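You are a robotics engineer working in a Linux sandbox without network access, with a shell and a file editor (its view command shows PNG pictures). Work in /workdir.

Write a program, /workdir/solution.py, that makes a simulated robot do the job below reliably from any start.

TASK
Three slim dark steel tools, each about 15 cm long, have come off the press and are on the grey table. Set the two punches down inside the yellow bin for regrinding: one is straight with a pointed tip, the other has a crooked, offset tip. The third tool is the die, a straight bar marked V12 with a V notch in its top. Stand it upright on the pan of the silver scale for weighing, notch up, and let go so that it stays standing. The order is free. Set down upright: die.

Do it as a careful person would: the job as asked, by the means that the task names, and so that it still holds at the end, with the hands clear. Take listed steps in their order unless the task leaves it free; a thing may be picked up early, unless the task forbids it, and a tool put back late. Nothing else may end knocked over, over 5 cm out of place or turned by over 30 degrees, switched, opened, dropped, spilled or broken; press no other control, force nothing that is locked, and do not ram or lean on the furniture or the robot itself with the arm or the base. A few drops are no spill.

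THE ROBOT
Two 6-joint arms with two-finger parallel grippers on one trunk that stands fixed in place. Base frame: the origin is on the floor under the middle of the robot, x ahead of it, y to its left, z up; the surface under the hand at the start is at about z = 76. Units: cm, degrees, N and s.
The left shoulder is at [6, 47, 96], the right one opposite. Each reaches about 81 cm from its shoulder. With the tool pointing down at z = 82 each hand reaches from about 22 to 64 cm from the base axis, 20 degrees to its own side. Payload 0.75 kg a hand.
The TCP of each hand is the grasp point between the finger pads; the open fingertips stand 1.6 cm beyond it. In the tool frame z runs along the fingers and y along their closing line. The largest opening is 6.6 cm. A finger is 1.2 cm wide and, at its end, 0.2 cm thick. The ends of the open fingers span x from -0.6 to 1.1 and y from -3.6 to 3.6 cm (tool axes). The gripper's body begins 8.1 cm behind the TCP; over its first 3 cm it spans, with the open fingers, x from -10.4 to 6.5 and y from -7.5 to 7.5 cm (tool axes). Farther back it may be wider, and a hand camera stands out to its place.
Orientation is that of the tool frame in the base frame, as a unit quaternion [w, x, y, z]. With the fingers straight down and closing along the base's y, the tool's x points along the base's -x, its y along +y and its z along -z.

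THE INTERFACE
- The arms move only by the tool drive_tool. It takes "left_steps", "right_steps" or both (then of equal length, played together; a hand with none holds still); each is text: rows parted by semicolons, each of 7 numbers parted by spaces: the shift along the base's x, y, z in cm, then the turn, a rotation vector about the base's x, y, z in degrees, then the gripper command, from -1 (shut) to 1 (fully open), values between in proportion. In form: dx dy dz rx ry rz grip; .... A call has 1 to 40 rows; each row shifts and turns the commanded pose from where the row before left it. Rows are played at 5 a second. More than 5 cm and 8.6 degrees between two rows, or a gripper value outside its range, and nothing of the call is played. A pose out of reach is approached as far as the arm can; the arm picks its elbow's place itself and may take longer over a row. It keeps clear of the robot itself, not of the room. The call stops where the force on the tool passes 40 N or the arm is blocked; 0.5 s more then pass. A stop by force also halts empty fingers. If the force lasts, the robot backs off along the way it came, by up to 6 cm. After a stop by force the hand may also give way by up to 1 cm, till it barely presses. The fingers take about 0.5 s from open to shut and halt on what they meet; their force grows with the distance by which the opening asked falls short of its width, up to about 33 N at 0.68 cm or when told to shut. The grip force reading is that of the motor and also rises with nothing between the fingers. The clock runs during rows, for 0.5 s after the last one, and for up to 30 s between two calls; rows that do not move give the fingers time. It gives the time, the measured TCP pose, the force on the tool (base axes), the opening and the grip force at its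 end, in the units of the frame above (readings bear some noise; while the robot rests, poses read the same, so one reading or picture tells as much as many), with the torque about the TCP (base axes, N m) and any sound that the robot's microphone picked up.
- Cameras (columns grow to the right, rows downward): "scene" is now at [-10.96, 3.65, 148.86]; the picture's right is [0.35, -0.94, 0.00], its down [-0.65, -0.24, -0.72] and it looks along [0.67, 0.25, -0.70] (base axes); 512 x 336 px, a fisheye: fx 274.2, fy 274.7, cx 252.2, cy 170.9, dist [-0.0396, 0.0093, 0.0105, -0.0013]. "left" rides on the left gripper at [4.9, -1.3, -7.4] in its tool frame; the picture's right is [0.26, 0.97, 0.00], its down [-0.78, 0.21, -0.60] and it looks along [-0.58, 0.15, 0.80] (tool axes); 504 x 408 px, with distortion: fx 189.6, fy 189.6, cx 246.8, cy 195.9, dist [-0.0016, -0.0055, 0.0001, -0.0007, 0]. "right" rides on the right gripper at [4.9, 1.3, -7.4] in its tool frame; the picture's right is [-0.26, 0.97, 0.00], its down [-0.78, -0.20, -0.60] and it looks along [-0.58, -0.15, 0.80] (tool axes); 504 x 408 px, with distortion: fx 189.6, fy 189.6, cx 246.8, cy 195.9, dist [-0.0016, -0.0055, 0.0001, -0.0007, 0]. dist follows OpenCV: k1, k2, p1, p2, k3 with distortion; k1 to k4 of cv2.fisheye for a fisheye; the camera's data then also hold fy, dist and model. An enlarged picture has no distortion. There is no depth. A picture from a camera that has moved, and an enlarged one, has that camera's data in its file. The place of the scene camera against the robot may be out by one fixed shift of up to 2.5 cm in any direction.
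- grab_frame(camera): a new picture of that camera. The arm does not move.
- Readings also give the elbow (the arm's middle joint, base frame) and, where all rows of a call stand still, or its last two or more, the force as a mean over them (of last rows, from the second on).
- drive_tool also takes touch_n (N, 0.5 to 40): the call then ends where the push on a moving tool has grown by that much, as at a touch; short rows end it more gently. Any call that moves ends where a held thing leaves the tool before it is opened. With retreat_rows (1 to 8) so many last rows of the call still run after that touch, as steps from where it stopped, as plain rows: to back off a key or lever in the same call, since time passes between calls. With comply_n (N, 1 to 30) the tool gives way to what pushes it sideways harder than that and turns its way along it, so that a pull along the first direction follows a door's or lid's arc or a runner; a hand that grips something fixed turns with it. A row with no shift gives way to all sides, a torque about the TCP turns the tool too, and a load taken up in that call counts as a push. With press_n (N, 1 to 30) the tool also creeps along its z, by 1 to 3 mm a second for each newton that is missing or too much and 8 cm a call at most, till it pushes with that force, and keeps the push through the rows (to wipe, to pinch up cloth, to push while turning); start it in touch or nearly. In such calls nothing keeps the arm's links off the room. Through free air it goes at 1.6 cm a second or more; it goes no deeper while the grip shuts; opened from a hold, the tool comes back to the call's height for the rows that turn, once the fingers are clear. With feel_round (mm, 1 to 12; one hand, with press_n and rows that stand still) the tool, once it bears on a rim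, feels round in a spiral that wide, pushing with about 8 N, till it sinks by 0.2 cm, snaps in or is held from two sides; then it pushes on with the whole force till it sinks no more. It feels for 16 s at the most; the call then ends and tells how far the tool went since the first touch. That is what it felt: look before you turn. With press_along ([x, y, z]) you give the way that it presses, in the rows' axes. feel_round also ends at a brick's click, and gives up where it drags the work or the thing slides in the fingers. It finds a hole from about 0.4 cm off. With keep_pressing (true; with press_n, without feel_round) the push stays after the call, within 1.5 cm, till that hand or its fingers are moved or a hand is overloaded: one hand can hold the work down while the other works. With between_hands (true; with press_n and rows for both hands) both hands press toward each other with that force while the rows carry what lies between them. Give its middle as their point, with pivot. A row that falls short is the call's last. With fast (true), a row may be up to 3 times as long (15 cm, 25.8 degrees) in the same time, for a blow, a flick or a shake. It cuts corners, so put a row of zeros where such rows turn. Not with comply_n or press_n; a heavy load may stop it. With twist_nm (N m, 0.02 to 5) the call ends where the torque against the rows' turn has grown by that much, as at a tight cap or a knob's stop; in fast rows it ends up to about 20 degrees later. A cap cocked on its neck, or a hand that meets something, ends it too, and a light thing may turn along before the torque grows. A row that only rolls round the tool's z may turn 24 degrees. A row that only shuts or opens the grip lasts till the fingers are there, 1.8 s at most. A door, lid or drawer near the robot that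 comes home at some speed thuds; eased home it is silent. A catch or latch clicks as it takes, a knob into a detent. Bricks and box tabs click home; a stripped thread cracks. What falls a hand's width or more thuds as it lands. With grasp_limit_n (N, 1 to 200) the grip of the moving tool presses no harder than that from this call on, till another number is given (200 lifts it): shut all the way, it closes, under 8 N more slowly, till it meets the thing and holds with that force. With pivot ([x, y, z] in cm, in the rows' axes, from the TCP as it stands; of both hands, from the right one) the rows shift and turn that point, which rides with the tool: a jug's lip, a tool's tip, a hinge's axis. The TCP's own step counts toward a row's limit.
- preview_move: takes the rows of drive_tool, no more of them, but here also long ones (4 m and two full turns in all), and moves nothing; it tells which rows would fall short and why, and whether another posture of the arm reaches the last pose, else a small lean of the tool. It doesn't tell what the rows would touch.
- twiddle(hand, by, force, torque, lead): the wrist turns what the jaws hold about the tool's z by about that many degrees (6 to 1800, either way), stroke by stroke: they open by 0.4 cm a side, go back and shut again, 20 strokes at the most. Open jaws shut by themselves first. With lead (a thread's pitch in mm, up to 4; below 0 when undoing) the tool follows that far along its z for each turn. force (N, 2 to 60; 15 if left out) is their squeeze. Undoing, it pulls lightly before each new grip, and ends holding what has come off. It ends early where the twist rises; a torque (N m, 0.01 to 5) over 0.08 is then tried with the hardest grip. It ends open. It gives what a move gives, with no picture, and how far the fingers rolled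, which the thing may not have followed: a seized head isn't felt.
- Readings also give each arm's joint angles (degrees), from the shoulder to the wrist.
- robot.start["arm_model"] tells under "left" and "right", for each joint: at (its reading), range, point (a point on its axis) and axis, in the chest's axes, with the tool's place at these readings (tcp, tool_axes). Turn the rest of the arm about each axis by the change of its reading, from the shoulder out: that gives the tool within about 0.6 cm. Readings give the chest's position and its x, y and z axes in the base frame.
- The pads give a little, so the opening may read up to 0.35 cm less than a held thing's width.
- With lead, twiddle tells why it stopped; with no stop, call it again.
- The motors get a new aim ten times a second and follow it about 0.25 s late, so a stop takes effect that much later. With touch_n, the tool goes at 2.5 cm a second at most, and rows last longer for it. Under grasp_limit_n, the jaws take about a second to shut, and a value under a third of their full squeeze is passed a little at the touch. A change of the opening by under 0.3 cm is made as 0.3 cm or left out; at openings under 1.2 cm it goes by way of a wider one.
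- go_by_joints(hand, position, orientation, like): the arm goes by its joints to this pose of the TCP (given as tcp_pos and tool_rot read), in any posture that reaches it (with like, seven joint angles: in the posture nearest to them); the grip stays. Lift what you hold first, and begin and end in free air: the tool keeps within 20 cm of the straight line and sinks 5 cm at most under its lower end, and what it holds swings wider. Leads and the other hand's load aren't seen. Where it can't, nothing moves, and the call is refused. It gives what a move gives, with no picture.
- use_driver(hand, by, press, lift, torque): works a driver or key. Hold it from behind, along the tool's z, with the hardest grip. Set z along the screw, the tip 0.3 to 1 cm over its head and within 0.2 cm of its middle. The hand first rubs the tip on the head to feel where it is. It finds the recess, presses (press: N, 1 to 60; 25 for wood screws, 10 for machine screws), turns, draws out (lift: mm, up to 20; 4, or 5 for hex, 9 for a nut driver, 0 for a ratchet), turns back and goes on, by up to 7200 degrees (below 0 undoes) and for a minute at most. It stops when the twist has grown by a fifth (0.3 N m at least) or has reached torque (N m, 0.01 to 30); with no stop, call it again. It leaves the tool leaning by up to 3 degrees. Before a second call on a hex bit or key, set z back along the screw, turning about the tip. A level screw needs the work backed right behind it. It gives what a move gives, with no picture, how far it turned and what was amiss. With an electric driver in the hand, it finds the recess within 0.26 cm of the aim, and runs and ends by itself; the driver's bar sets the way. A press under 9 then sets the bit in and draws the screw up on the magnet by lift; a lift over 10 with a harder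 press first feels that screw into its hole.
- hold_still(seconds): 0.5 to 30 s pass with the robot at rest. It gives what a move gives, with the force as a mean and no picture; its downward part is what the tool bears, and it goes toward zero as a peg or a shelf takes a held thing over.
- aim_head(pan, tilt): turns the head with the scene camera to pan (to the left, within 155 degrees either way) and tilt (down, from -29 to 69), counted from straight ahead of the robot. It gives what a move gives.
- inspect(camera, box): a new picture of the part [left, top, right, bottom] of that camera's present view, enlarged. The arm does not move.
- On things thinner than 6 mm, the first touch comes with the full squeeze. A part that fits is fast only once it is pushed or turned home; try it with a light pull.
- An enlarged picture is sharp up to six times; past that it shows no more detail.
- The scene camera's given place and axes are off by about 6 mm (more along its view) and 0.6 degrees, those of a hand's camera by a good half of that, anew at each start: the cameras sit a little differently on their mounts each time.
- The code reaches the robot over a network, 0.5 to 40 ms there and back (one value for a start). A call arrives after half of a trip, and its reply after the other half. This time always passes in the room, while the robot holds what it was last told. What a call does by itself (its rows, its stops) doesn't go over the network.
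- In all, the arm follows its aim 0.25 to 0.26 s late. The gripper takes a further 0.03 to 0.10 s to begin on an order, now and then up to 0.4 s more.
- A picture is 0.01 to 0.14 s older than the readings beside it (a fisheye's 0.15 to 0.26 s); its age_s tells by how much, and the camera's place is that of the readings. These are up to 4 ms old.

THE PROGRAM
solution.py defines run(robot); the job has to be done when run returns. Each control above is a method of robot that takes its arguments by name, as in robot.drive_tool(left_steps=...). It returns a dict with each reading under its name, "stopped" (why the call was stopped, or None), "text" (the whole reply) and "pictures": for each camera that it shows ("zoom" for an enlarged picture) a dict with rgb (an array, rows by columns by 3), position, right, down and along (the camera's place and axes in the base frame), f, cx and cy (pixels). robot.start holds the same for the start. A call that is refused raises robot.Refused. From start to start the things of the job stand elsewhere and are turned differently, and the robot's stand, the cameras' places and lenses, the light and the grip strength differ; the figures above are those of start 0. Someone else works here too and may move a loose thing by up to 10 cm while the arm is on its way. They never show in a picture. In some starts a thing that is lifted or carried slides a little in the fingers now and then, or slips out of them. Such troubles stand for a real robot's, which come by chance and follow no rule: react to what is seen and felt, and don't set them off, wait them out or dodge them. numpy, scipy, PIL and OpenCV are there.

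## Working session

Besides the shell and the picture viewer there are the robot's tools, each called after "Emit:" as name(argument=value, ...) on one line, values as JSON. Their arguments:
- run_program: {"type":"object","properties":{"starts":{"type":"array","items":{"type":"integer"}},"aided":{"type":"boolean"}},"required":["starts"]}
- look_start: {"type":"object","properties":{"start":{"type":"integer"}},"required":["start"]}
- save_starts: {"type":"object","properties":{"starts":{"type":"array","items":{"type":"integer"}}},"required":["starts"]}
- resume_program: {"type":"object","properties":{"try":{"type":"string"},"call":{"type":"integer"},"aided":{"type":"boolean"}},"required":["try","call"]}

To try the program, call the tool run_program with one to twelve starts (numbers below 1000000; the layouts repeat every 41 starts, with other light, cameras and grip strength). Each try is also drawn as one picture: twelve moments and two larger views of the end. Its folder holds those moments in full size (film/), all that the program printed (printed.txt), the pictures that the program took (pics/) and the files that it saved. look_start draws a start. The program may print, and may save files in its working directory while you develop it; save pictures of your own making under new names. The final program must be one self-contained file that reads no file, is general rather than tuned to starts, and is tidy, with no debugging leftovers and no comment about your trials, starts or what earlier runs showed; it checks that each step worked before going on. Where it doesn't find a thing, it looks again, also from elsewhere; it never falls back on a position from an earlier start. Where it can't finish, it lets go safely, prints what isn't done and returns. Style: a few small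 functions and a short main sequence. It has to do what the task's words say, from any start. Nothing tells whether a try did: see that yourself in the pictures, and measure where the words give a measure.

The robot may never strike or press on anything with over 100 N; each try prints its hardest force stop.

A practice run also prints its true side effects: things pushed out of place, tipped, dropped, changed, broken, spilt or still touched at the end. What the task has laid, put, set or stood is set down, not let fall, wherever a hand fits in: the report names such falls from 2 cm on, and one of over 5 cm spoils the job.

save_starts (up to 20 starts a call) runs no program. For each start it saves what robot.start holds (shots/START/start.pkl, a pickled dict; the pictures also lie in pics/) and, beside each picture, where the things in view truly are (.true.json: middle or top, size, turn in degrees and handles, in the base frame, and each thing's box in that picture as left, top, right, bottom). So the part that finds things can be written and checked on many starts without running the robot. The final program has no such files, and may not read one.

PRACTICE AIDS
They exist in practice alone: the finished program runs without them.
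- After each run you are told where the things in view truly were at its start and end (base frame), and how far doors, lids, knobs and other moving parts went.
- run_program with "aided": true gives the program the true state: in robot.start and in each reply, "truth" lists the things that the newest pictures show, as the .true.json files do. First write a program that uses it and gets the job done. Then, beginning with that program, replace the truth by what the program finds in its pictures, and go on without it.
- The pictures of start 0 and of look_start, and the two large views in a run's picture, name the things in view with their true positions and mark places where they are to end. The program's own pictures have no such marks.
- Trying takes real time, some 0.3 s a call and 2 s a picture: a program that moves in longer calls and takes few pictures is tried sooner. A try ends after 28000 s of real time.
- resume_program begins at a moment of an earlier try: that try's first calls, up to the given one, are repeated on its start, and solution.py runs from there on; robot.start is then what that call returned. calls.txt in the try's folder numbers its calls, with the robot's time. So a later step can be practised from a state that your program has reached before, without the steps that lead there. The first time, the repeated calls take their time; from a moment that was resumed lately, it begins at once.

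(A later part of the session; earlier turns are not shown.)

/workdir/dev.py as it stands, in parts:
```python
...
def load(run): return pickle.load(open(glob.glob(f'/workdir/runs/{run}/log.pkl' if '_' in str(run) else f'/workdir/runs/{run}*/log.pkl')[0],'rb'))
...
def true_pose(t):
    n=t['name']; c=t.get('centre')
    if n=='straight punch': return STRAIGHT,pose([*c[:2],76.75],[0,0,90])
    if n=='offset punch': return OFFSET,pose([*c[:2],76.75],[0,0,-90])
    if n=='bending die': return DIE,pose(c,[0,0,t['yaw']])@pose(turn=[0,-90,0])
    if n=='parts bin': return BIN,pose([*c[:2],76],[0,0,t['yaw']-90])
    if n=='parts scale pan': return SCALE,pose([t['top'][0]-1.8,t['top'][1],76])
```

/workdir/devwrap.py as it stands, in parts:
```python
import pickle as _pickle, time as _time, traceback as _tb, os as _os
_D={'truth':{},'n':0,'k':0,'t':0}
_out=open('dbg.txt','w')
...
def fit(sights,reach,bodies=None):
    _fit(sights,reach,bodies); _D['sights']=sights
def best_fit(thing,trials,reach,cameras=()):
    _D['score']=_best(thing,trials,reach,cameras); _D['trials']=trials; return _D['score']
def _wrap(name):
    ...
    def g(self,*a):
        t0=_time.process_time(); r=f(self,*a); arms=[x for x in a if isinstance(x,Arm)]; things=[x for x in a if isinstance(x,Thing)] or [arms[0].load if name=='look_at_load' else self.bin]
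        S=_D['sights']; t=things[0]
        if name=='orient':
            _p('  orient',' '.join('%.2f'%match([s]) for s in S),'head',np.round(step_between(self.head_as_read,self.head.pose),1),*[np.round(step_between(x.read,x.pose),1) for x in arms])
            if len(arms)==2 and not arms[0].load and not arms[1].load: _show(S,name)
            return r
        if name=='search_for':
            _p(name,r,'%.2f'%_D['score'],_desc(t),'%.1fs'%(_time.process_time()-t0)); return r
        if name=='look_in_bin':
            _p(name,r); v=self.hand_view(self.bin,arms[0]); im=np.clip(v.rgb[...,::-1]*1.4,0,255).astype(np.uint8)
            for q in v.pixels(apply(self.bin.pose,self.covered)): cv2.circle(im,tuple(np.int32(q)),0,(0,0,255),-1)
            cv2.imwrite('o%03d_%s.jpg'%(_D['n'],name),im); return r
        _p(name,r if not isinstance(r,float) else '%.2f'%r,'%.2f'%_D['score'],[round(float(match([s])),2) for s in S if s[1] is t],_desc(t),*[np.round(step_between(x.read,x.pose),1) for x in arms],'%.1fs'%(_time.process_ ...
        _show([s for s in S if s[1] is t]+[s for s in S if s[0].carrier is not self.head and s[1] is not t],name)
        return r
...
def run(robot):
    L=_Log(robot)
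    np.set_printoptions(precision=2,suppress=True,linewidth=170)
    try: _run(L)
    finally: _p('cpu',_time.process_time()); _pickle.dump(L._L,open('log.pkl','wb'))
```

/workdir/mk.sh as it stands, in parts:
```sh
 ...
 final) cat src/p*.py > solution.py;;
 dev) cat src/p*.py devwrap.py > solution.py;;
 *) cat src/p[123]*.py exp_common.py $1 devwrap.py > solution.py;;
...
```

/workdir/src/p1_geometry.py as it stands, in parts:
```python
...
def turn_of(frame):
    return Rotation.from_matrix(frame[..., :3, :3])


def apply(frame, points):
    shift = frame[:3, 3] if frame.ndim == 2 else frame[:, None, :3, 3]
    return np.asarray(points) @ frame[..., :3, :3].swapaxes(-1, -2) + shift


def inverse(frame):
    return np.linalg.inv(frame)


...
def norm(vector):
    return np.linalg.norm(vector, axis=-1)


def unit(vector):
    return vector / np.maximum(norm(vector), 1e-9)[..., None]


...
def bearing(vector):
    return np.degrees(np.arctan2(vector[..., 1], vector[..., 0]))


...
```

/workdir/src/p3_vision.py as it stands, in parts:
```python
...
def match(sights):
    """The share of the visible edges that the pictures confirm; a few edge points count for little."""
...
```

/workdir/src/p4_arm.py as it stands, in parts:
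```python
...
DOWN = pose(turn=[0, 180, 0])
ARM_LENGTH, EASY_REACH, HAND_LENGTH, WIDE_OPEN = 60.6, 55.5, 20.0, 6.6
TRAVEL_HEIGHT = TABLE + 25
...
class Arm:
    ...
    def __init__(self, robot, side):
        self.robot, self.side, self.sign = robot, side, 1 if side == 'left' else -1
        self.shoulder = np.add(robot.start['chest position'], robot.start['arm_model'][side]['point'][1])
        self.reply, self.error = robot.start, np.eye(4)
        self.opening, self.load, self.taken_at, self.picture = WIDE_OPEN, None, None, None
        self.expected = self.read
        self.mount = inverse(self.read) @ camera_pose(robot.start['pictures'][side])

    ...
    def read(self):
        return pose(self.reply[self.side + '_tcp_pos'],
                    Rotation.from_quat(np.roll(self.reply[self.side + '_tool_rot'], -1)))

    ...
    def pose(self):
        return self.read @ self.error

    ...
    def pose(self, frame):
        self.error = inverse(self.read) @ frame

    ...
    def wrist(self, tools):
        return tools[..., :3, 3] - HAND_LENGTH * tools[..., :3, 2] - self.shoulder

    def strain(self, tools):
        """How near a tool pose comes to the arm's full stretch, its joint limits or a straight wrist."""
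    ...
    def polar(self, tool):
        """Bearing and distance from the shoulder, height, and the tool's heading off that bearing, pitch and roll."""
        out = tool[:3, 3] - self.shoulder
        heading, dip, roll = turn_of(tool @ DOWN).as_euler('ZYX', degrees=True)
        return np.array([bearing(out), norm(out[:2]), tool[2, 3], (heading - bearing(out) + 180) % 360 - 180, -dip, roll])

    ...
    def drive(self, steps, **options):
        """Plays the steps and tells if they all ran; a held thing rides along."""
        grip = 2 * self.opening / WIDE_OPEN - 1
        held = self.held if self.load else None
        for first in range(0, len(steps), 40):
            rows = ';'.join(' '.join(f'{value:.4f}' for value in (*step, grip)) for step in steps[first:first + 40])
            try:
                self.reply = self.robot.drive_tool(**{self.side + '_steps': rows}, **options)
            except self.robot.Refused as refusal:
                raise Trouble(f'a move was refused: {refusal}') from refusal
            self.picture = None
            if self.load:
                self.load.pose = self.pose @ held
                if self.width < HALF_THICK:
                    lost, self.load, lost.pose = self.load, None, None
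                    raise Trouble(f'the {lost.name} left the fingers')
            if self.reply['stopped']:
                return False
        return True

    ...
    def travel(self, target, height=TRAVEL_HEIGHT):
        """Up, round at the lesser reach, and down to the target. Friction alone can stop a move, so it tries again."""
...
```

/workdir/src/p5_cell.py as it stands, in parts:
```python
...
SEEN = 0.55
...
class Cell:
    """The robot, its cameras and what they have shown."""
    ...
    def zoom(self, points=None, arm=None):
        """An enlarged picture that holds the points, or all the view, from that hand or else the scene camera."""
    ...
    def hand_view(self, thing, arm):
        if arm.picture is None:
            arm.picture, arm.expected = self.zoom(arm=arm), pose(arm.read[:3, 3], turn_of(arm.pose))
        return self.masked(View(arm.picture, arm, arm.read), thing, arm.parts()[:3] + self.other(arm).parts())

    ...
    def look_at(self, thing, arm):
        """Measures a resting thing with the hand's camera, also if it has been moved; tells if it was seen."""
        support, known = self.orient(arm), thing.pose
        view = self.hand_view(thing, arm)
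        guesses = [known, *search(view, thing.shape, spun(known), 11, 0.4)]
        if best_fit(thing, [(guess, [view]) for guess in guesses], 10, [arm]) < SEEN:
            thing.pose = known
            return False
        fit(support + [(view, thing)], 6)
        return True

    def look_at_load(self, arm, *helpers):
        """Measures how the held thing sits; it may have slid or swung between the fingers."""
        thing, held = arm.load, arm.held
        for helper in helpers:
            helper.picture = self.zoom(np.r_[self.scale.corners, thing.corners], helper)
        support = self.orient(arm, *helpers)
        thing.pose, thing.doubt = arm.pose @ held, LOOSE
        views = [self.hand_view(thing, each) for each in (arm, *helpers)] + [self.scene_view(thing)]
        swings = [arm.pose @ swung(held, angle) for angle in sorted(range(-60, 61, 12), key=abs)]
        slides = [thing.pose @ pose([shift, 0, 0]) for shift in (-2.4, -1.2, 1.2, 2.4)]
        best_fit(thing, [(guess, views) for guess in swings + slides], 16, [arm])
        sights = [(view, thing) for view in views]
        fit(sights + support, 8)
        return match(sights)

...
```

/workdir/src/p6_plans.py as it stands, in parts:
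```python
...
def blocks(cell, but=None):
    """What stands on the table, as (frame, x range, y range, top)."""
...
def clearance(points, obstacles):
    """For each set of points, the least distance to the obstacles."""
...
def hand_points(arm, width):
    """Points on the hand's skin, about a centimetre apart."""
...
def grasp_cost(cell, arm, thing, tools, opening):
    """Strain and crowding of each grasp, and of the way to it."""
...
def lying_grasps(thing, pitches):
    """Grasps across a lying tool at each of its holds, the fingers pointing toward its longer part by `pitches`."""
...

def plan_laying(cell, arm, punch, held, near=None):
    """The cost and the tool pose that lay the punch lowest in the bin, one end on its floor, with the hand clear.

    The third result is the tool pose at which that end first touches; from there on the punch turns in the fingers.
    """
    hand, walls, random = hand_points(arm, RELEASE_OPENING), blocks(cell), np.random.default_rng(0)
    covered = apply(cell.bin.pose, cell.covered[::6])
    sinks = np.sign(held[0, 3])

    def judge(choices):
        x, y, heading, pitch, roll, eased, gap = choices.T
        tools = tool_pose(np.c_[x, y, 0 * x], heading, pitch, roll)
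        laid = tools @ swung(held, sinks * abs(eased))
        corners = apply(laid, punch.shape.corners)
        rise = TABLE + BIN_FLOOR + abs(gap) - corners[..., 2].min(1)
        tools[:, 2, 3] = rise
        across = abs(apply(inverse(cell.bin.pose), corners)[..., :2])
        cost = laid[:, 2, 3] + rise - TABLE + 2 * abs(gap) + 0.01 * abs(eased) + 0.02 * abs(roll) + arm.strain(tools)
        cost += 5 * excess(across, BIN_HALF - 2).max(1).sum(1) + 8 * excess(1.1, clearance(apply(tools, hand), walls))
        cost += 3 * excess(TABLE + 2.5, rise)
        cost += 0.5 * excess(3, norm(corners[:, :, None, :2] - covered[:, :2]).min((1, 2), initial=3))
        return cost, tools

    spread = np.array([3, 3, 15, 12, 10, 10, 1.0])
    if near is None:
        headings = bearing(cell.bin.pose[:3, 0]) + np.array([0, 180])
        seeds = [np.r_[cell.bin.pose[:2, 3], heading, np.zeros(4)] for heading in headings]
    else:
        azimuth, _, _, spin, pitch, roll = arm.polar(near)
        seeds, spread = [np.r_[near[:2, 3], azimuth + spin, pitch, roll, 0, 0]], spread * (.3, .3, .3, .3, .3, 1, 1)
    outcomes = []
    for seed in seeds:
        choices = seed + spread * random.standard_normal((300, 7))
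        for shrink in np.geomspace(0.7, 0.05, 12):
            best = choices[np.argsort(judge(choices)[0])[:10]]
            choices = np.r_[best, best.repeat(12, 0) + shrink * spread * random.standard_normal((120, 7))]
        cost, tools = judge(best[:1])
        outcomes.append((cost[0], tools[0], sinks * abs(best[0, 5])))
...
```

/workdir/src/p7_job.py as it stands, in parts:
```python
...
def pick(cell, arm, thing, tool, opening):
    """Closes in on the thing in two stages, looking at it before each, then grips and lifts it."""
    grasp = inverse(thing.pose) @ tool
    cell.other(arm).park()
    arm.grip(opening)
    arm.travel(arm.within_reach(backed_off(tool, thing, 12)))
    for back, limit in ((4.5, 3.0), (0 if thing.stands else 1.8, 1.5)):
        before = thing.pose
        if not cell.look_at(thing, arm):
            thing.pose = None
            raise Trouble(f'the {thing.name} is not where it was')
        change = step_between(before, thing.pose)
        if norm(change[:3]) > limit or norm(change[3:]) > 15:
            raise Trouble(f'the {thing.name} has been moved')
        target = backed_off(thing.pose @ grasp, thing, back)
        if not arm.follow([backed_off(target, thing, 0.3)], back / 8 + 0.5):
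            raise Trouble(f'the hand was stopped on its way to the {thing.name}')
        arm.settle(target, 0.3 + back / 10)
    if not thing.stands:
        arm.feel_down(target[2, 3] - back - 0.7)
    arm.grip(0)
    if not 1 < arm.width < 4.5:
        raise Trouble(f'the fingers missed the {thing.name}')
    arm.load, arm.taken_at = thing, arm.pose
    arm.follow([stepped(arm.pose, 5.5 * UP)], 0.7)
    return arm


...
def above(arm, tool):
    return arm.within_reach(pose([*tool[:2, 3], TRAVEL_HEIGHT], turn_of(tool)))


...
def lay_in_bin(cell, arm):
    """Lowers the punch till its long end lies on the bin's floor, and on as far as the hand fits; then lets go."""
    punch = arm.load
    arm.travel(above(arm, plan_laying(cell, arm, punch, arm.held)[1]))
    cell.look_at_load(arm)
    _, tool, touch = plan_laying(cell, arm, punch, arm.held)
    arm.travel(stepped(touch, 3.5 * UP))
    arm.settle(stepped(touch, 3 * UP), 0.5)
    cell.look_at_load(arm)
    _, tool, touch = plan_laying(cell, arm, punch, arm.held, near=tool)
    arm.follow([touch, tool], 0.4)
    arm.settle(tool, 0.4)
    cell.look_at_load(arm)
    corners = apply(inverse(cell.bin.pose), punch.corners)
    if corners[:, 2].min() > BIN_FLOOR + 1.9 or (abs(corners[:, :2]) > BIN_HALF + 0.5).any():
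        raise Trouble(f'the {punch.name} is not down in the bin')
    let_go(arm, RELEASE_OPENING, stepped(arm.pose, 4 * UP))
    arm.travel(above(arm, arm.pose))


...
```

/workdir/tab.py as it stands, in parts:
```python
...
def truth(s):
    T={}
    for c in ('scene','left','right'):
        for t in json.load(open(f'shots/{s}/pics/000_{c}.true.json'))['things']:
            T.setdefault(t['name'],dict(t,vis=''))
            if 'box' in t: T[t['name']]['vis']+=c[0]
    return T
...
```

```bash
cd /workdir && python3 - <<'EOF'
def sub(path, old, new):
    s=open(path).read(); assert s.count(old)==1,(path,old[:50],s.count(old)); open(path,'w').write(s.replace(old,new))
p='src/p5_cell.py'
sub(p,'''        if best_fit(thing, [(guess, [view]) for guess in guesses], 10, [arm]) < SEEN:
            thing.pose = known
            return False
        fit(support + [(view, thing)], 6)
        return True
''','''        best_fit(thing, [(guess, [view]) for guess in guesses], 10)
        fit(support + [(view, thing)], 6)
        if match([(view, thing)]) < SEEN:
            thing.pose = None
        return thing.pose is not None
''')
sub(p,"best_fit(thing, [(guess, views) for guess in swings + slides], 16, [arm])","best_fit(thing, [(guess, views) for guess in swings + slides], 16)")
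sub(p,"fit(sights + support, 8)","fit(sights + support, 12)")
sub(p,'''            arm.picture, arm.expected = self.zoom(arm=arm), pose(arm.read[:3, 3], turn_of(arm.pose))
''','''            arm.picture = self.zoom(arm=arm)
        arm.expected = arm.read @ pose(turn=0.8 * arm.bias)
''')
p='src/p4_arm.py'
sub(p,'''            self.picture = None
            if self.load:''','''            self.picture, self.bias = None, turn_of(self.error).as_rotvec(degrees=True)
            if self.load:''')
sub(p,"self.reply, self.error = robot.start, np.eye(4)","self.reply, self.error, self.bias = robot.start, np.eye(4), np.zeros(3)")
sub(p,"60.6, 55.5, 20.0","60.6, 54.5, 20.0")
p='src/p7_job.py'
sub(p,'''        if not cell.look_at(thing, arm):
            thing.pose = None
''','''        if not cell.look_at(thing, arm):
''')
sub(p,'''    arm.travel(above(arm, plan_laying(cell, arm, punch, arm.held)[1]))
    cell.look_at_load(arm)
    _, tool, touch = plan_laying(cell, arm, punch, arm.held)
''','''    _, tool, _ = plan_laying(cell, arm, punch, arm.held)
    arm.travel(above(arm, tool))
    cell.look_at_load(arm)
    _, tool, touch = plan_laying(cell, arm, punch, arm.held, near=tool, freedom=0.8)
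''')
sub(p,"arm.held, near=tool)\n    arm.follow","arm.held, near=tool, freedom=0.25)\n    arm.follow")
p='src/p6_plans.py'
sub(p,"def plan_laying(cell, arm, punch, held, near=None):","def plan_laying(cell, arm, punch, held, near=None, freedom=1.0):")
sub(p,"spread = np.array([3, 3, 15, 12, 10, 10, 1.0])","spread = np.r_[freedom * np.array([3, 3, 15, 12, 10]), 10, 1]")
sub(p,"seeds, spread = [np.r_[near[:2, 3], azimuth + spin, pitch, roll, 0, 0]], spread * (.3, .3, .3, .3, .3, 1, 1)","seeds = [np.r_[near[:2, 3], azimuth + spin, pitch, roll, 0, 0]]")
sub(p,'''        across = abs(apply(inverse(cell.bin.pose), corners)[..., :2])
''','''        low, high = apply(laid, [(7.7 * long_end, 0, 0), (-7.7 * long_end, 0, 0)]).swapaxes(0, 1)
        toppled = low + 15.4 * unit((high - low) * (1, 1, 0))
        across = abs(apply(inverse(cell.bin.pose), np.concatenate([corners, toppled[:, None]], 1))[..., :2])
''')
sub(p,"    sinks = np.sign(held[0, 3])\n","    sinks, long_end = np.sign(held[0, 3]), -np.sign(inverse(held)[0, 3])\n")
p='devwrap.py'
sub(p,"        t0=_time.process_time(); r=f(self,*a);","""        if name.startswith('look') : _D['looks'].append(dict(name=name,args=[getattr(x,'side',None) or x.name for x in a],first=_D['n']+1,head=self.head.pose,things={t.name:(t.pose,t.doubt) for t in (*self.landmarks,self.die,*self.punches)},arms={x.side:({k:v for k,v in x.reply.items() if k!='pictures'},x.error,x.bias,x.load and x.load.name,x.opening) for x in self.arms}))
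        t0=_time.process_time(); r=f(self,*a)
        if name.startswith('look'): _D['looks'][-1].update(last=_D['n'],truth=dict(_D['truth']))
        pass;""")
sub(p,"_D={'truth':{},","_D={'looks':[],'truth':{},")
sub(p,"_pickle.dump(L._L,open('log.pkl','wb'))","_pickle.dump(L._L,open('log.pkl','wb')); _pickle.dump(_D['looks'],open('looks.pkl','wb'))")
sub(p,"[round(float(match([s])),2) for s in S if s[1] is t]","[round(float(match([s])),2) for s in S if s[1] is t and t.pose is not None]")
EOF
cat > t9.py <<'EOF'
from dev import *
from tab import truth
import sys
class R:
    def __init__(s,n): s.start=pickle.load(open(f'shots/{n}/start.pkl','rb'))
    def aim_head(s,**k): pass
    def grab_frame(s,**k): return s.start
def cell_of(n):
    c=Cell(R(n)); T=truth(n)
    for t,name in ((c.bin,'parts bin'),(c.die,'bending die'),(c.punches[0],'straight punch'),(c.punches[1],'offset punch')): t.pose=true_pose(T[name])[1]
    o=c.punches[1].pose[:3,3]; c.scale.pose=pose([o[0]+31.5,o[1]-1,76])
    return c
if __name__=='__main__':
  for n in map(int,sys.argv[1:]):
    c=cell_of(n); t0=time.time()
    s=f'{n:2d} '
    c.die.pose=pose(c.scale.pose[:3,3]+(0,0,1.8))@UPRIGHT
    p=c.punches[1]
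    for arm in c.arms:
        G=lying_grasps(p,(20,28,35)); gc=grasp_cost(c,arm,p,G,5.4); res=[]
        for i in np.argsort(gc)[:3 if arm.sign>0 else 6]:
            held=inverse(G[i])@p.pose; cost,tool,touch=plan_laying(c,arm,p,held); res.append((cost+gc[i],i,tool,touch,touch@held))
        cost,i,tool,touch,laid=min(res,key=lambda r:r[0])
        s+=f' | g{i:2d} {gc[i]:4.1f} c{cost:4.1f} z {tool[2,3]-76:4.1f} d{norm(arm.wrist(tool)):.1f} '+' '.join('%4.0f'%v for v in arm.polar(tool)[3:])
    print(s,flush=True)
EOF
export OMP_NUM_THREADS=1 OPENBLAS_NUM_THREADS=1; python3 t9.py 0 1 2 3 4 9 > /tmp/a & python3 t9.py 14 15 17 25 32 33 > /tmp/b; wait; cat /tmp/a /tmp/b; ./mk.sh dev
```

```text
 0  | g11 24.0 c27.4 z  5.6 d46.6 -130   -4    1 | g 1  0.0 c 6.3 z  9.3 d54.4  -52   29   15
 1  | g 7  2.6 c 6.0 z  5.5 d53.7  -56   -1   -0 | g 1  0.1 c 6.4 z  9.2 d55.0   11   40   -1
 2  | g 8  0.0 c 3.5 z  5.6 d50.2 -126    2   -0 | g 1  0.1 c 5.9 z  8.6 d54.5  -42   27   11
 3  | g 8  0.0 c 3.4 z  5.6 d50.8 -124    2   -0 | g 1  0.1 c 5.9 z  8.5 d54.8  -40   28    9
 4  | g 7 14.2 c17.6 z  5.5 d45.8  148    2   -0 | g 4  0.0 c 4.2 z  6.4 d55.3   12   13   -0
 9  | g 7 17.0 c20.3 z  5.6 d48.8 -131   -1    0 | g 4  0.0 c 4.7 z  6.9 d54.9  -70    5    9
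14  | g 6  0.0 c 3.3 z  5.6 d44.8   48    1   -0 | g 3  0.2 c 8.2 z 11.3 d55.0  -50   35   25
15  | g 6  0.0 c 3.4 z  5.6 d49.5 -147    1   -0 | g 1  0.0 c 8.2 z 11.4 d55.3  -43   45   18
17  | g 6 22.7 c26.0 z  5.6 d54.5   41   -0    0 | g 0  0.0 c 7.4 z 10.5 d54.5  141  -40  -12
25  | g 6  0.0 c 3.4 z  5.6 d47.1 -157    0    0 | g 5  0.1 c 8.3 z 11.6 d54.7  -61   33   31
32  | g 6 12.8 c16.2 z  5.5 d47.8   36    2    1 | g 1  0.0 c 7.7 z 10.8 d55.2  -39   38   19
33  | g 7 14.7 c18.0 z  5.5 d39.2  139    0    0 | g 0  0.0 c 6.3 z  8.9 d54.7 -152  -31    7
```

```bash
cd /workdir && cat > t11.py <<'EOF'
from t9 import *
for n in (14,2):
    c=cell_of(n); p=c.punches[1]; print(c.bin.pose[:3,3],bearing(c.bin.pose[:3,0]),p.pose[:3,3],truth(n)['offset punch'])
    G=lying_grasps(p,(20,28,35)); a=c.left
    print(np.round(a.strain(G),1)); print(np.round(clearance(apply(G,hand_points(a,5.4)),blocks(c,p)),1)); print(G[6,:3,3],norm(a.wrist(G[6])))
EOF
python3 t11.py
```

```text
[35.1 12.4 76. ] -19.999999999999996 [31.5  -9.   76.75] {'name': 'offset punch', 'centre': [31.5, -9.0, 76.7], 'size': [1.5, 3.8, 15.0], 'yaw': -171.0, 'tilt': 90, 'foot_top_z': [76.0, 77.5], 'box': [204, 122, 254, 143], 'vis': 'slr'}
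[140.6 148.  185.1 193.1 228.  236.3   0.    0.    0.    0.    0.2   0.2]
[4.4 4.4 4.4 4.4 4.4 4.4 2.1 0.  0.9 0.  0.  0. ]
[31.   -5.3  77.98] 51.89171549714021
[32.6  8.6 76. ] 164.00000000000003 [ 31.5  -14.    76.75] {'name': 'offset punch', 'centre': [31.5, -14.0, 76.7], 'size': [1.5, 3.8, 15.0], 'yaw': -171.0, 'tilt': 90, 'foot_top_z': [76.0, 77.5], 'box': [322, 235, 371, 256], 'vis': 'slr'}
[229.8 239.3 286.4 296.5 339.3 349.5   1.7   1.    0.    0.    0.    0. ]
[0.  0.  0.  0.  0.  0.  2.5 0.  1.5 0.  0.  0. ]
[ 31.   -10.3   77.98] 56.32783923513125
```

Emit:
run_program(starts=[9,14,0,17,2,5], aided=true)

```text
start 9: the program ran to its end; ended at 254 s after 164 calls; force stops 0; side effects: none; picture: runs/013_start9/film.png
truly, at the start (base frame, cm): straight punch middle [36.0, 31.0, 76.7], turned -90.0 degrees; parts bin middle [34.8, 5.2, 82.2], turned -96.0 degrees; offset punch middle [31.5, -14.0, 76.7], turned -171.0 degrees; bending die middle [45.6, -28.6, 83.5], turned -21.0 degrees; parts scale pan top [64.8, -15.0, 77.8], turned -90.0 degrees; parts scale tare button middle [54.4, -20.5, 77.9], slid to -0.0 (shut 0.0, open 0.2)
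truly, at the end (base frame, cm): straight punch middle [34.2, 6.4, 77.1], turned 71.0 degrees; parts bin middle [34.8, 5.2, 82.2], turned -96.0 degrees; offset punch middle [33.2, 1.7, 77.1], turned -79.0 degrees; bending die middle [66.2, -16.3, 85.3], turned 40.0 degrees; parts scale pan top [64.8, -15.0, 77.8], turned -90.0 degrees; microfibre cloth middle [35.7, -49.2, 76.3], its own corners [[24.8, -37.9, 76.3], [24.3, -59.4, 76.4], [45.9, -60.0, 76.3], [46.4, -38.6, 76.4]], 100% lying open; belt stop key middle [54.5, -49.0, 84.3], slid to -0.0 (shut 0.0, open 0.5); counter reset key middle [54.5, -56.0, 84.3], slid to -0.0 (shut 0.0, open 0.5); bend key middle [54.5, -35.0, 84.3], slid to -0.0 (shut 0.0, open 0.5); angle bracket middle [56.8, 42.0, 78.7], turned -87.0 degrees; back gauge switch middle [59.0, -61.3, 84.7], turned to -45.0 degrees (shut -45.0, open 45.0); channel bracket middle [57.0, 56.0, 77.5], turned -93.0 degrees; angle dial middle [63.2, -43.5, 84.7], turned to -50.0 degrees (shut -50.0, open 50.0); regrip switch middle [63.2, -52.0, 84.7], turned to -45.0 degrees (shut -45.0, open 45.0); control switch middle [63.2, -35.0, 84.7], turned to 45.0 degrees (shut -45.0, open 45.0); channel bracket middle [57.0, 70.0, 77.5], turned -85.0 degrees
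truly, parts that move: parts scale tare button slides from 0 (shut) to 2 (open) mm: -0 at the start, -0 to -0 on the way, -0 at the end; bend key slides from 0 (shut) to 5 (open) mm: -0 at the start, -0 to -0 on the way, -0 at the end; belt stop key slides from 0 (shut) to 5 (open) mm: -0 at the start, -0 to -0 on the way, -0 at the end; control switch turns from -45 (shut) to 45 (open) degrees: 45 at the start, 45 to 45 on the way, 45 at the end; belt run key slides from 0 (shut) to 5 (open) mm: -0 at the start, -0 to -0 on the way, -0 at the end; angle dial turns from -50 (shut) to 50 (open) degrees: -50 at the start, -50 to -50 on the way, -50 at the end; regrip switch turns from -45 (shut) to 45 (open) degrees: -45 at the start, -45 to -45 on the way, -45 at the end; back gauge switch turns from -45 (shut) to 45 (open) degrees: -45 at the start, -45 to -45 on the way, -45 at the end

start 14: the program ran to its end; ended at 151 s after 177 calls; force stops 3, the hardest at 40 N; side effects: die12 tipped; angle dial was changed; die12 is still touched; die12 does not stay where it was left; picture: runs/013_start14/film.png
truly, at the start (base frame, cm): straight punch middle [36.0, 36.0, 76.7], turned -90.0 degrees; parts bin middle [35.1, 12.4, 82.2], turned 70.0 degrees; offset punch middle [31.5, -9.0, 76.7], turned -171.0 degrees; bending die middle [46.9, -12.5, 83.5], turned -61.0 degrees; parts scale pan top [64.8, -10.0, 77.8], turned -90.0 degrees; bend key middle [54.5, -30.0, 84.3], slid to -0.0 (shut 0.0, open 0.5); gauge slider middle [70.7, 19.6, 92.0], slid to 0.0 (shut 0.0, open 9.8)
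truly, at the end (base frame, cm): straight punch middle [36.0, 36.0, 76.7], turned -90.0 degrees; parts bin middle [35.1, 12.4, 82.2], turned 70.0 degrees; offset punch middle [31.5, -9.0, 76.7], turned -171.0 degrees; bending die middle [63.8, -38.2, 90.6], turned 118.0 degrees; parts scale pan top [64.8, -10.0, 77.8], turned -90.0 degrees; angle dial middle [63.2, -38.5, 84.7], turned to -0.1 degrees (shut -50.0, open 50.0); control switch middle [63.2, -30.0, 84.7], turned to 45.0 degrees (shut -45.0, open 45.0); regrip switch middle [63.2, -47.0, 84.7], turned to -45.0 degrees (shut -45.0, open 45.0); belt run key middle [54.5, -37.0, 84.3], slid to -0.0 (shut 0.0, open 0.5); belt stop key middle [54.5, -44.0, 84.3], slid to -0.0 (shut 0.0, open 0.5); bend key middle [54.5, -30.0, 84.3], slid to -0.0 (shut 0.0, open 0.5); counter reset key middle [54.5, -51.0, 84.3], slid to -0.0 (shut 0.0, open 0.5); emergency stop middle [69.8, -55.8, 86.0], slid to 0.0 (shut 0.0, open 0.8); back gauge switch middle [59.0, -56.3, 84.7], turned to -45.0 degrees (shut -45.0, open 45.0); job card middle [83.0, -31.0, 76.0], its own corners [[79.6, -24.4, 76.0], [78.8, -37.1, 76.0], [86.3, -37.6, 76.0], [87.2, -24.9, 76.0]], 100% lying open; parts scale tare button middle [54.4, -15.5, 77.9], slid to -0.0 (shut 0.0, open 0.2)
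truly, parts that move: bend key slides from 0 (shut) to 5 (open) mm: -0 at the start, -0 to -0 on the way, -0 at the end; gauge slider slides from 0 (shut) to 98 (open) mm: 0 at the start, 0 to 0 on the way, 0 at the end; control switch turns from -45 (shut) to 45 (open) degrees: 45 at the start, 45 to 45 on the way, 45 at the end; angle dial turns from -50 (shut) to 50 (open) degrees: -50 at the start, -50 to 0.2 on the way, -0.1 at the end; parts scale tare button slides from 0 (shut) to 2 (open) mm: -0 at the start, -0 to -0 on the way, -0 at the end; belt stop key slides from 0 (shut) to 5 (open) mm: -0 at the start, -0 to -0 on the way, -0 at the end; counter reset key slides from 0 (shut) to 5 (open) mm: -0 at the start, -0 to -0 on the way, -0 at the end; belt run key slides from 0 (shut) to 5 (open) mm: -0 at the start, -0 to -0 on the way, -0 at the end
the die is not seen in the fingers
the die is not seen in the fingers
the die is not seen in the fingers
the die is not seen in the fingers
the die is not seen in the fingers
the die is not seen in the fingers
the die is not seen in the fingers
the die is not seen in the fingers
the right arm was stopped on its way
Not done: the die is not seen in its place.
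Not done: the straight punch is not seen in its place.
Not done: the offset punch is not seen in its place.

start 0: the program ran to its end; ended at 252 s after 168 calls; force stops 0; side effects: none; picture: runs/013_start0/film.png
truly, at the start (base frame, cm): straight punch middle [41.0, 31.0, 76.7], turned -90.0 degrees; parts bin middle [37.7, 6.4, 82.2], turned -114.0 degrees; offset punch middle [36.5, -14.0, 76.7], turned -171.0 degrees; bending die middle [46.1, -24.6, 83.5], turned 140.0 degrees; parts scale pan top [69.8, -15.0, 77.8], turned -90.0 degrees; parts scale tare button middle [59.4, -20.5, 77.9], slid to -0.0 (shut 0.0, open 0.2)
truly, at the end (base frame, cm): straight punch middle [37.1, 7.4, 77.1], turned 58.0 degrees; parts bin middle [37.7, 6.4, 82.2], turned -114.0 degrees; offset punch middle [38.4, 5.6, 78.7], turned -118.0 degrees; bending die middle [67.0, -15.9, 85.3], turned 120.0 degrees; parts scale pan top [69.8, -15.0, 77.8], turned -90.0 degrees; microfibre cloth middle [40.7, -49.2, 76.3], its own corners [[29.8, -37.9, 76.3], [29.3, -59.4, 76.4], [50.9, -60.0, 76.3], [51.4, -38.6, 76.4]], 100% lying open; belt stop key middle [59.5, -49.0, 84.3], slid to -0.0 (shut 0.0, open 0.5); belt run key middle [59.5, -42.0, 84.3], slid to -0.0 (shut 0.0, open 0.5); counter reset key middle [59.5, -56.0, 84.3], slid to -0.0 (shut 0.0, open 0.5); bend key middle [59.5, -35.0, 84.3], slid to -0.0 (shut 0.0, open 0.5); angle bracket middle [61.8, 42.0, 78.7], turned -87.0 degrees; channel bracket middle [62.0, 56.0, 77.5], turned -93.0 degrees; back gauge switch middle [64.0, -61.3, 84.7], turned to -45.0 degrees (shut -45.0, open 45.0); angle dial middle [68.2, -43.5, 84.7], turned to -50.0 degrees (shut -50.0, open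 50.0); regrip switch middle [68.2, -52.0, 84.7], turned to -45.0 degrees (shut -45.0, open 45.0)
truly, parts that move: parts scale tare button slides from 0 (shut) to 2 (open) mm: -0 at the start, -0 to -0 on the way, -0 at the end; bend key slides from 0 (shut) to 5 (open) mm: -0 at the start, -0 to -0 on the way, -0 at the end; belt run key slides from 0 (shut) to 5 (open) mm: -0 at the start, -0 to -0 on the way, -0 at the end; control switch turns from -45 (shut) to 45 (open) degrees: 45 at the start, 45 to 45 on the way, 45 at the end; angle dial turns from -50 (shut) to 50 (open) degrees: -50 at the start, -50 to -50 on the way, -50 at the end; counter reset key slides from 0 (shut) to 5 (open) mm: -0 at the start, -0 to -0 on the way, -0 at the end; regrip switch turns from -45 (shut) to 45 (open) degrees: -45 at the start, -45 to -45 on the way, -45 at the end; back gauge switch turns from -45 (shut) to 45 (open) degrees: -45 at the start, -45 to -45 on the way, -45 at the end
the die has been moved

start 17: the program ran to its end; ended at 712 s after 543 calls; force stops 0; side effects: die12 tipped; picture: runs/013_start17/film.png
truly, at the start (base frame, cm): straight punch middle [41.0, 31.0, 76.7], turned -90.0 degrees; parts bin middle [46.6, 8.3, 82.2], turned 95.0 degrees; offset punch middle [36.5, -14.0, 76.7], turned -171.0 degrees; bending die middle [48.7, -15.4, 83.5], turned 16.0 degrees; parts scale pan top [69.8, -15.0, 77.8], turned -90.0 degrees
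truly, at the end (base frame, cm): straight punch middle [46.4, 9.8, 77.1], turned 24.0 degrees; parts bin middle [46.6, 8.2, 82.2], turned 95.0 degrees; offset punch middle [44.7, 3.9, 77.1], turned -103.0 degrees; bending die middle [59.6, -44.4, 84.9], turned -67.0 degrees; parts scale pan top [69.8, -15.0, 77.8], turned -90.0 degrees; microfibre cloth middle [40.7, -49.2, 76.3], its own corners [[29.8, -37.9, 76.3], [29.3, -59.4, 76.4], [50.9, -60.0, 76.3], [51.5, -38.6, 76.4]], 100% lying open; belt stop key middle [59.5, -49.0, 84.3], slid to -0.0 (shut 0.0, open 0.5); belt run key middle [59.5, -42.0, 84.0], slid to 0.34 (shut 0.0, open 0.5); counter reset key middle [59.5, -56.0, 84.3], slid to -0.0 (shut 0.0, open 0.5); bend key middle [59.5, -35.0, 84.3], slid to -0.0 (shut 0.0, open 0.5); back gauge switch middle [64.0, -61.3, 84.7], turned to -45.0 degrees (shut -45.0, open 45.0); angle bracket middle [61.8, 42.0, 78.7], turned -87.0 degrees; channel bracket middle [62.0, 56.0, 77.5], turned -93.0 degrees; angle dial middle [68.2, -43.5, 84.7], turned to -49.6 degrees (shut -50.0, open 50.0); regrip switch middle [68.2, -52.0, 84.7], turned to -45.0 degrees (shut -45.0, open 45.0); control switch middle [68.2, -35.0, 84.7], turned to 44.6 degrees (shut -45.0, open 45.0)
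truly, parts that move: bend key slides from 0 (shut) to 5 (open) mm: -0 at the start, -0 to -0 on the way, -0 at the end; parts scale tare button slides from 0 (shut) to 2 (open) mm: -0 at the start, -0 to -0 on the way, -0 at the end; belt run key slides from 0 (shut) to 5 (open) mm: -0 at the start, -0 to 3.4 on the way, 3.4 at the end; control switch turns from -45 (shut) to 45 (open) degrees: 45 at the start, 44.6 to 45 on the way, 44.6 at the end; angle dial turns from -50 (shut) to 50 (open) degrees: -50 at the start, -50 to -49.6 on the way, -49.6 at the end; belt stop key slides from 0 (shut) to 5 (open) mm: -0 at the start, -0 to -0 on the way, -0 at the end; regrip switch turns from -45 (shut) to 45 (open) degrees: -45 at the start, -45 to -45 on the way, -45 at the end; counter reset key slides from 0 (shut) to 5 (open) mm: -0 at the start, -0 to -0 on the way, -0 at the end
the die left the fingers
the die is nowhere to be seen
the die is nowhere to be seen
the die is nowhere to be seen
the die is nowhere to be seen
the die is nowhere to be seen
the die is nowhere to be seen
the die is nowhere to be seen
Not done: the die is not seen in its place.

start 2: the program ran to its end; ended at 519 s after 401 calls; force stops 0; side effects: die12 tipped; picture: runs/013_start2/film.png
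truly, at the start (base frame, cm): straight punch middle [36.0, 31.0, 76.7], turned -90.0 degrees; parts bin middle [32.6, 8.6, 82.2], turned -106.0 degrees; offset punch middle [31.5, -14.0, 76.7], turned -171.0 degrees; bending die middle [39.7, -20.4, 83.5], turned -133.0 degrees; parts scale pan top [64.8, -15.0, 77.8], turned -90.0 degrees; parts scale tare button middle [54.4, -20.5, 77.9], slid to -0.0 (shut 0.0, open 0.2); bend key middle [54.5, -35.0, 84.3], slid to -0.0 (shut 0.0, open 0.5)
truly, at the end (base frame, cm): straight punch middle [31.8, 9.1, 77.1], turned 34.0 degrees; parts bin middle [32.6, 8.6, 82.2], turned -106.0 degrees; offset punch middle [30.1, 13.5, 77.1], turned 117.0 degrees; bending die middle [57.5, -36.3, 84.8], turned 10.0 degrees; parts scale pan top [64.8, -15.0, 77.8], turned -90.0 degrees; microfibre cloth middle [35.7, -49.2, 76.3], its own corners [[24.8, -37.9, 76.3], [24.3, -59.4, 76.4], [45.9, -60.0, 76.3], [46.4, -38.6, 76.4]], 100% lying open; belt stop key middle [54.5, -49.0, 84.3], slid to -0.0 (shut 0.0, open 0.5); belt run key middle [54.5, -42.0, 84.3], slid to -0.0 (shut 0.0, open 0.5); counter reset key middle [54.5, -56.0, 84.3], slid to -0.0 (shut 0.0, open 0.5); bend key middle [54.5, -35.0, 84.1], slid to 0.25 (shut 0.0, open 0.5); angle bracket middle [56.8, 42.0, 78.7], turned -87.0 degrees; channel bracket middle [57.0, 56.0, 77.5], turned -93.0 degrees; back gauge switch middle [59.0, -61.3, 84.7], turned to -45.0 degrees (shut -45.0, open 45.0); angle dial middle [63.2, -43.5, 84.7], turned to -50.0 degrees (shut -50.0, open 50.0); regrip switch middle [63.2, -52.0, 84.7], turned to -45.0 degrees (shut -45.0, open 45.0); control switch middle [63.2, -35.0, 84.7], turned to 45.0 degrees (shut -45.0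, open 45.0)
truly, parts that move: parts scale tare button slides from 0 (shut) to 2 (open) mm: -0 at the start, -0 to -0 on the way, -0 at the end; bend key slides from 0 (shut) to 5 (open) mm: -0 at the start, -0 to 2.5 on the way, 2.5 at the end; control switch turns from -45 (shut) to 45 (open) degrees: 45 at the start, 44.2 to 45 on the way, 45 at the end; belt run key slides from 0 (shut) to 5 (open) mm: -0 at the start, -0 to -0 on the way, -0 at the end; belt stop key slides from 0 (shut) to 5 (open) mm: -0 at the start, -0 to -0 on the way, -0 at the end; angle dial turns from -50 (shut) to 50 (open) degrees: -50 at the start, -50 to -50 on the way, -50 at the end; regrip switch turns from -45 (shut) to 45 (open) degrees: -45 at the start, -45 to -45 on the way, -45 at the end; counter reset key slides from 0 (shut) to 5 (open) mm: -0 at the start, -0 to -0 on the way, -0 at the end
the die is not where it was
the die is not seen in the fingers
the die is not seen in the fingers
the die is not seen in the fingers
the die is not seen in the fingers
the die is not seen in the fingers
the die left the fingers
the die is nowhere to be seen
the straight punch left the fingers
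the left hand does not get down
the left hand does not get down
the left hand does not get down
the offset punch has been moved
Not done: the die is not seen in its place.

start 5: the program ran to its end; ended at 283 s after 185 calls; force stops 0; side effects: none; picture: runs/013_start5/film.png
truly, at the start (base frame, cm): straight punch middle [36.0, 31.0, 76.7], turned -90.0 degrees; parts bin middle [35.1, 7.2, 82.2], turned -2.0 degrees; offset punch middle [31.5, -14.0, 76.7], turned -171.0 degrees; bending die middle [40.0, -13.6, 83.5], turned -28.0 degrees; parts scale pan top [64.8, -15.0, 77.8], turned -90.0 degrees; parts scale tare button middle [54.4, -20.5, 77.9], slid to -0.0 (shut 0.0, open 0.2); gauge slider middle [70.7, 14.6, 92.0], slid to 0.0 (shut 0.0, open 9.8); bend key middle [54.5, -35.0, 84.3], slid to -0.0 (shut 0.0, open 0.5)
truly, at the end (base frame, cm): straight punch middle [35.2, 6.1, 77.1], turned -136.0 degrees; parts bin middle [35.1, 7.2, 82.2], turned -2.0 degrees; offset punch middle [35.6, 5.4, 78.6], turned 45.0 degrees; bending die middle [60.9, -15.6, 85.3], turned -62.0 degrees; parts scale pan top [64.8, -15.0, 77.8], turned -90.0 degrees; microfibre cloth middle [35.7, -49.2, 76.3], its own corners [[24.8, -37.9, 76.3], [24.3, -59.4, 76.4], [45.9, -60.0, 76.3], [46.4, -38.6, 76.4]], 100% lying open; belt stop key middle [54.5, -49.0, 84.3], slid to -0.0 (shut 0.0, open 0.5); counter reset key middle [54.5, -56.0, 84.3], slid to -0.0 (shut 0.0, open 0.5); bend key middle [54.5, -35.0, 84.3], slid to -0.0 (shut 0.0, open 0.5); angle bracket middle [56.8, 42.0, 78.7], turned -87.0 degrees; back gauge switch middle [59.0, -61.3, 84.7], turned to -45.0 degrees (shut -45.0, open 45.0); channel bracket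 middle [57.0, 56.0, 77.5], turned -93.0 degrees; angle dial middle [63.2, -43.5, 84.7], turned to -50.0 degrees (shut -50.0, open 50.0); regrip switch middle [63.2, -52.0, 84.7], turned to -45.0 degrees (shut -45.0, open 45.0); control switch middle [63.2, -35.0, 84.7], turned to 45.0 degrees (shut -45.0, open 45.0); channel bracket middle [57.0, 70.0, 77.5], turned -85.0 degrees
truly, parts that move: parts scale tare button slides from 0 (shut) to 2 (open) mm: -0 at the start, -0 to -0 on the way, -0 at the end; gauge slider slides from 0 (shut) to 98 (open) mm: 0 at the start, 0 to 0 on the way, 0 at the end; bend key slides from 0 (shut) to 5 (open) mm: -0 at the start, -0 to -0 on the way, -0 at the end; control switch turns from -45 (shut) to 45 (open) degrees: 45 at the start, 45 to 45 on the way, 45 at the end; belt run key slides from 0 (shut) to 5 (open) mm: -0 at the start, -0 to -0 on the way, -0 at the end; belt stop key slides from 0 (shut) to 5 (open) mm: -0 at the start, -0 to -0 on the way, -0 at the end; angle dial turns from -50 (shut) to 50 (open) degrees: -50 at the start, -50 to -50 on the way, -50 at the end; regrip switch turns from -45 (shut) to 45 (open) degrees: -45 at the start, -45 to -45 on the way, -45 at the end
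the straight punch has been moved
```

```bash
cd /workdir; for s in 14 17 2; do grep -v '^\[.*\]     [lr] ' runs/013_start$s/dbg.txt | cut -c1-170 | head -3; done; ls runs/013_start14/pics | head -30 | tr '\n' ' '
```

```text
[ 12   8.2] search_for True 0.80 bin at [34.7 14.1 76. ] az -19 lean 90.0 low 76.00 | TRUE [35.1, 12.4, 82.2] yaw 70.0 tilt 0 low 76.0 2.1s
[ 12   8.2] search_for True 0.63 scale at [ 63.8 -34.4  76. ] az -179 lean 90.0 low 77.30 | TRUE [64.8, -10.0, 77.8] yaw -90.0 tilt None low 0 2.0s
[ 16   8.2]   orient 0.77 0.67 0.55 0.43 0.61 0.24 head [ 1.1  1.1 -0.1 -0.3 -0.2 -0.3] [-0.9 -0.4  0.4  4.4 -2.1  1.7] [ 0.2  0.1 -0.3  3.4 -0.4 -1.1]
[ 12   8.9] search_for True 0.79 bin at [47. 10. 76.] az 6 lean 90.0 low 76.00 | TRUE [46.6, 8.3, 82.2] yaw 95.0 tilt 0 low 76.0 1.7s
[ 12   8.9] search_for True 0.58 scale at [ 70.7 -39.7  76. ] az -180 lean 90.0 low 77.30 | TRUE [69.8, -15.0, 77.8] yaw -90.0 tilt None low 0 1.9s
[ 16   8.9]   orient 0.80 0.59 0.60 0.32 0.66 0.32 head [-0.2  0.3 -1.7  0.  -0.  -0.4] [-0.6 -0.1 -0.1  4.9  0.   2.8] [ 0.8  0.1 -0.4  1.1 -0.8 -0.6]
[ 12   8.8] search_for True 0.76 bin at [32.1  8.4 76. ] az 164 lean 90.0 low 76.00 | TRUE [32.6, 8.6, 82.2] yaw -106.0 tilt 0 low 76.0 1.9s
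[ 12   8.8] search_for True 0.58 scale at [ 65.4 -44.2  76. ] az -89 lean 90.0 low 77.30 | TRUE [64.8, -15.0, 77.8] yaw -90.0 tilt None low 0 1.8s
[ 16   8.8]   orient 0.75 0.60 0.64 0.39 0.70 0.41 head [0.7 0.6 0.4 0.3 0.4 0.7] [ 0.5 -0.8  0.1  1.  -0.9 -3.4] [-0.8  0.3  0.5  2.7  1.8 -2.7]
000_left.json 000_left.png 000_right.json 000_right.png 000_scene.json 000_scene.png 002_scene.json 002_scene.png 006_zoom.json 006_zoom.png 007_zoom.json 007_zoom.png 008_zoom.json 008_zoom.png 009_zoom.json 009_zoom.png 010_zoom.json 010_zoom.png 011_zoom.json 011_zoom.png 012_zoom.json 012_zoom.png 013_zoom.json 013_zoom.png 014_zoom.json 014_zoom.png 015_zoom.json 015_zoom.png 016_zoom.json 016_zoom.png 
```

```bash
cd /workdir && python3 -c "
import cv2,numpy as np
ims=[np.hstack([cv2.imread(f'runs/013_start{s}/pics/{n:03d}_zoom.png') for n in (10,11)]) for s in (14,17,2)]
M=np.vstack([np.hstack(ims[:2]),np.hstack([ims[2],np.hstack([cv2.imread(f'runs/013_start5/pics/{n:03d}_zoom.png') for n in (10,11)])])])
cv2.imwrite('/tmp/a.jpg',cv2.resize(M,None,fx=.75,fy=.75,interpolation=cv2.INTER_AREA),[1,90])
"
```

```text
(no output)
```

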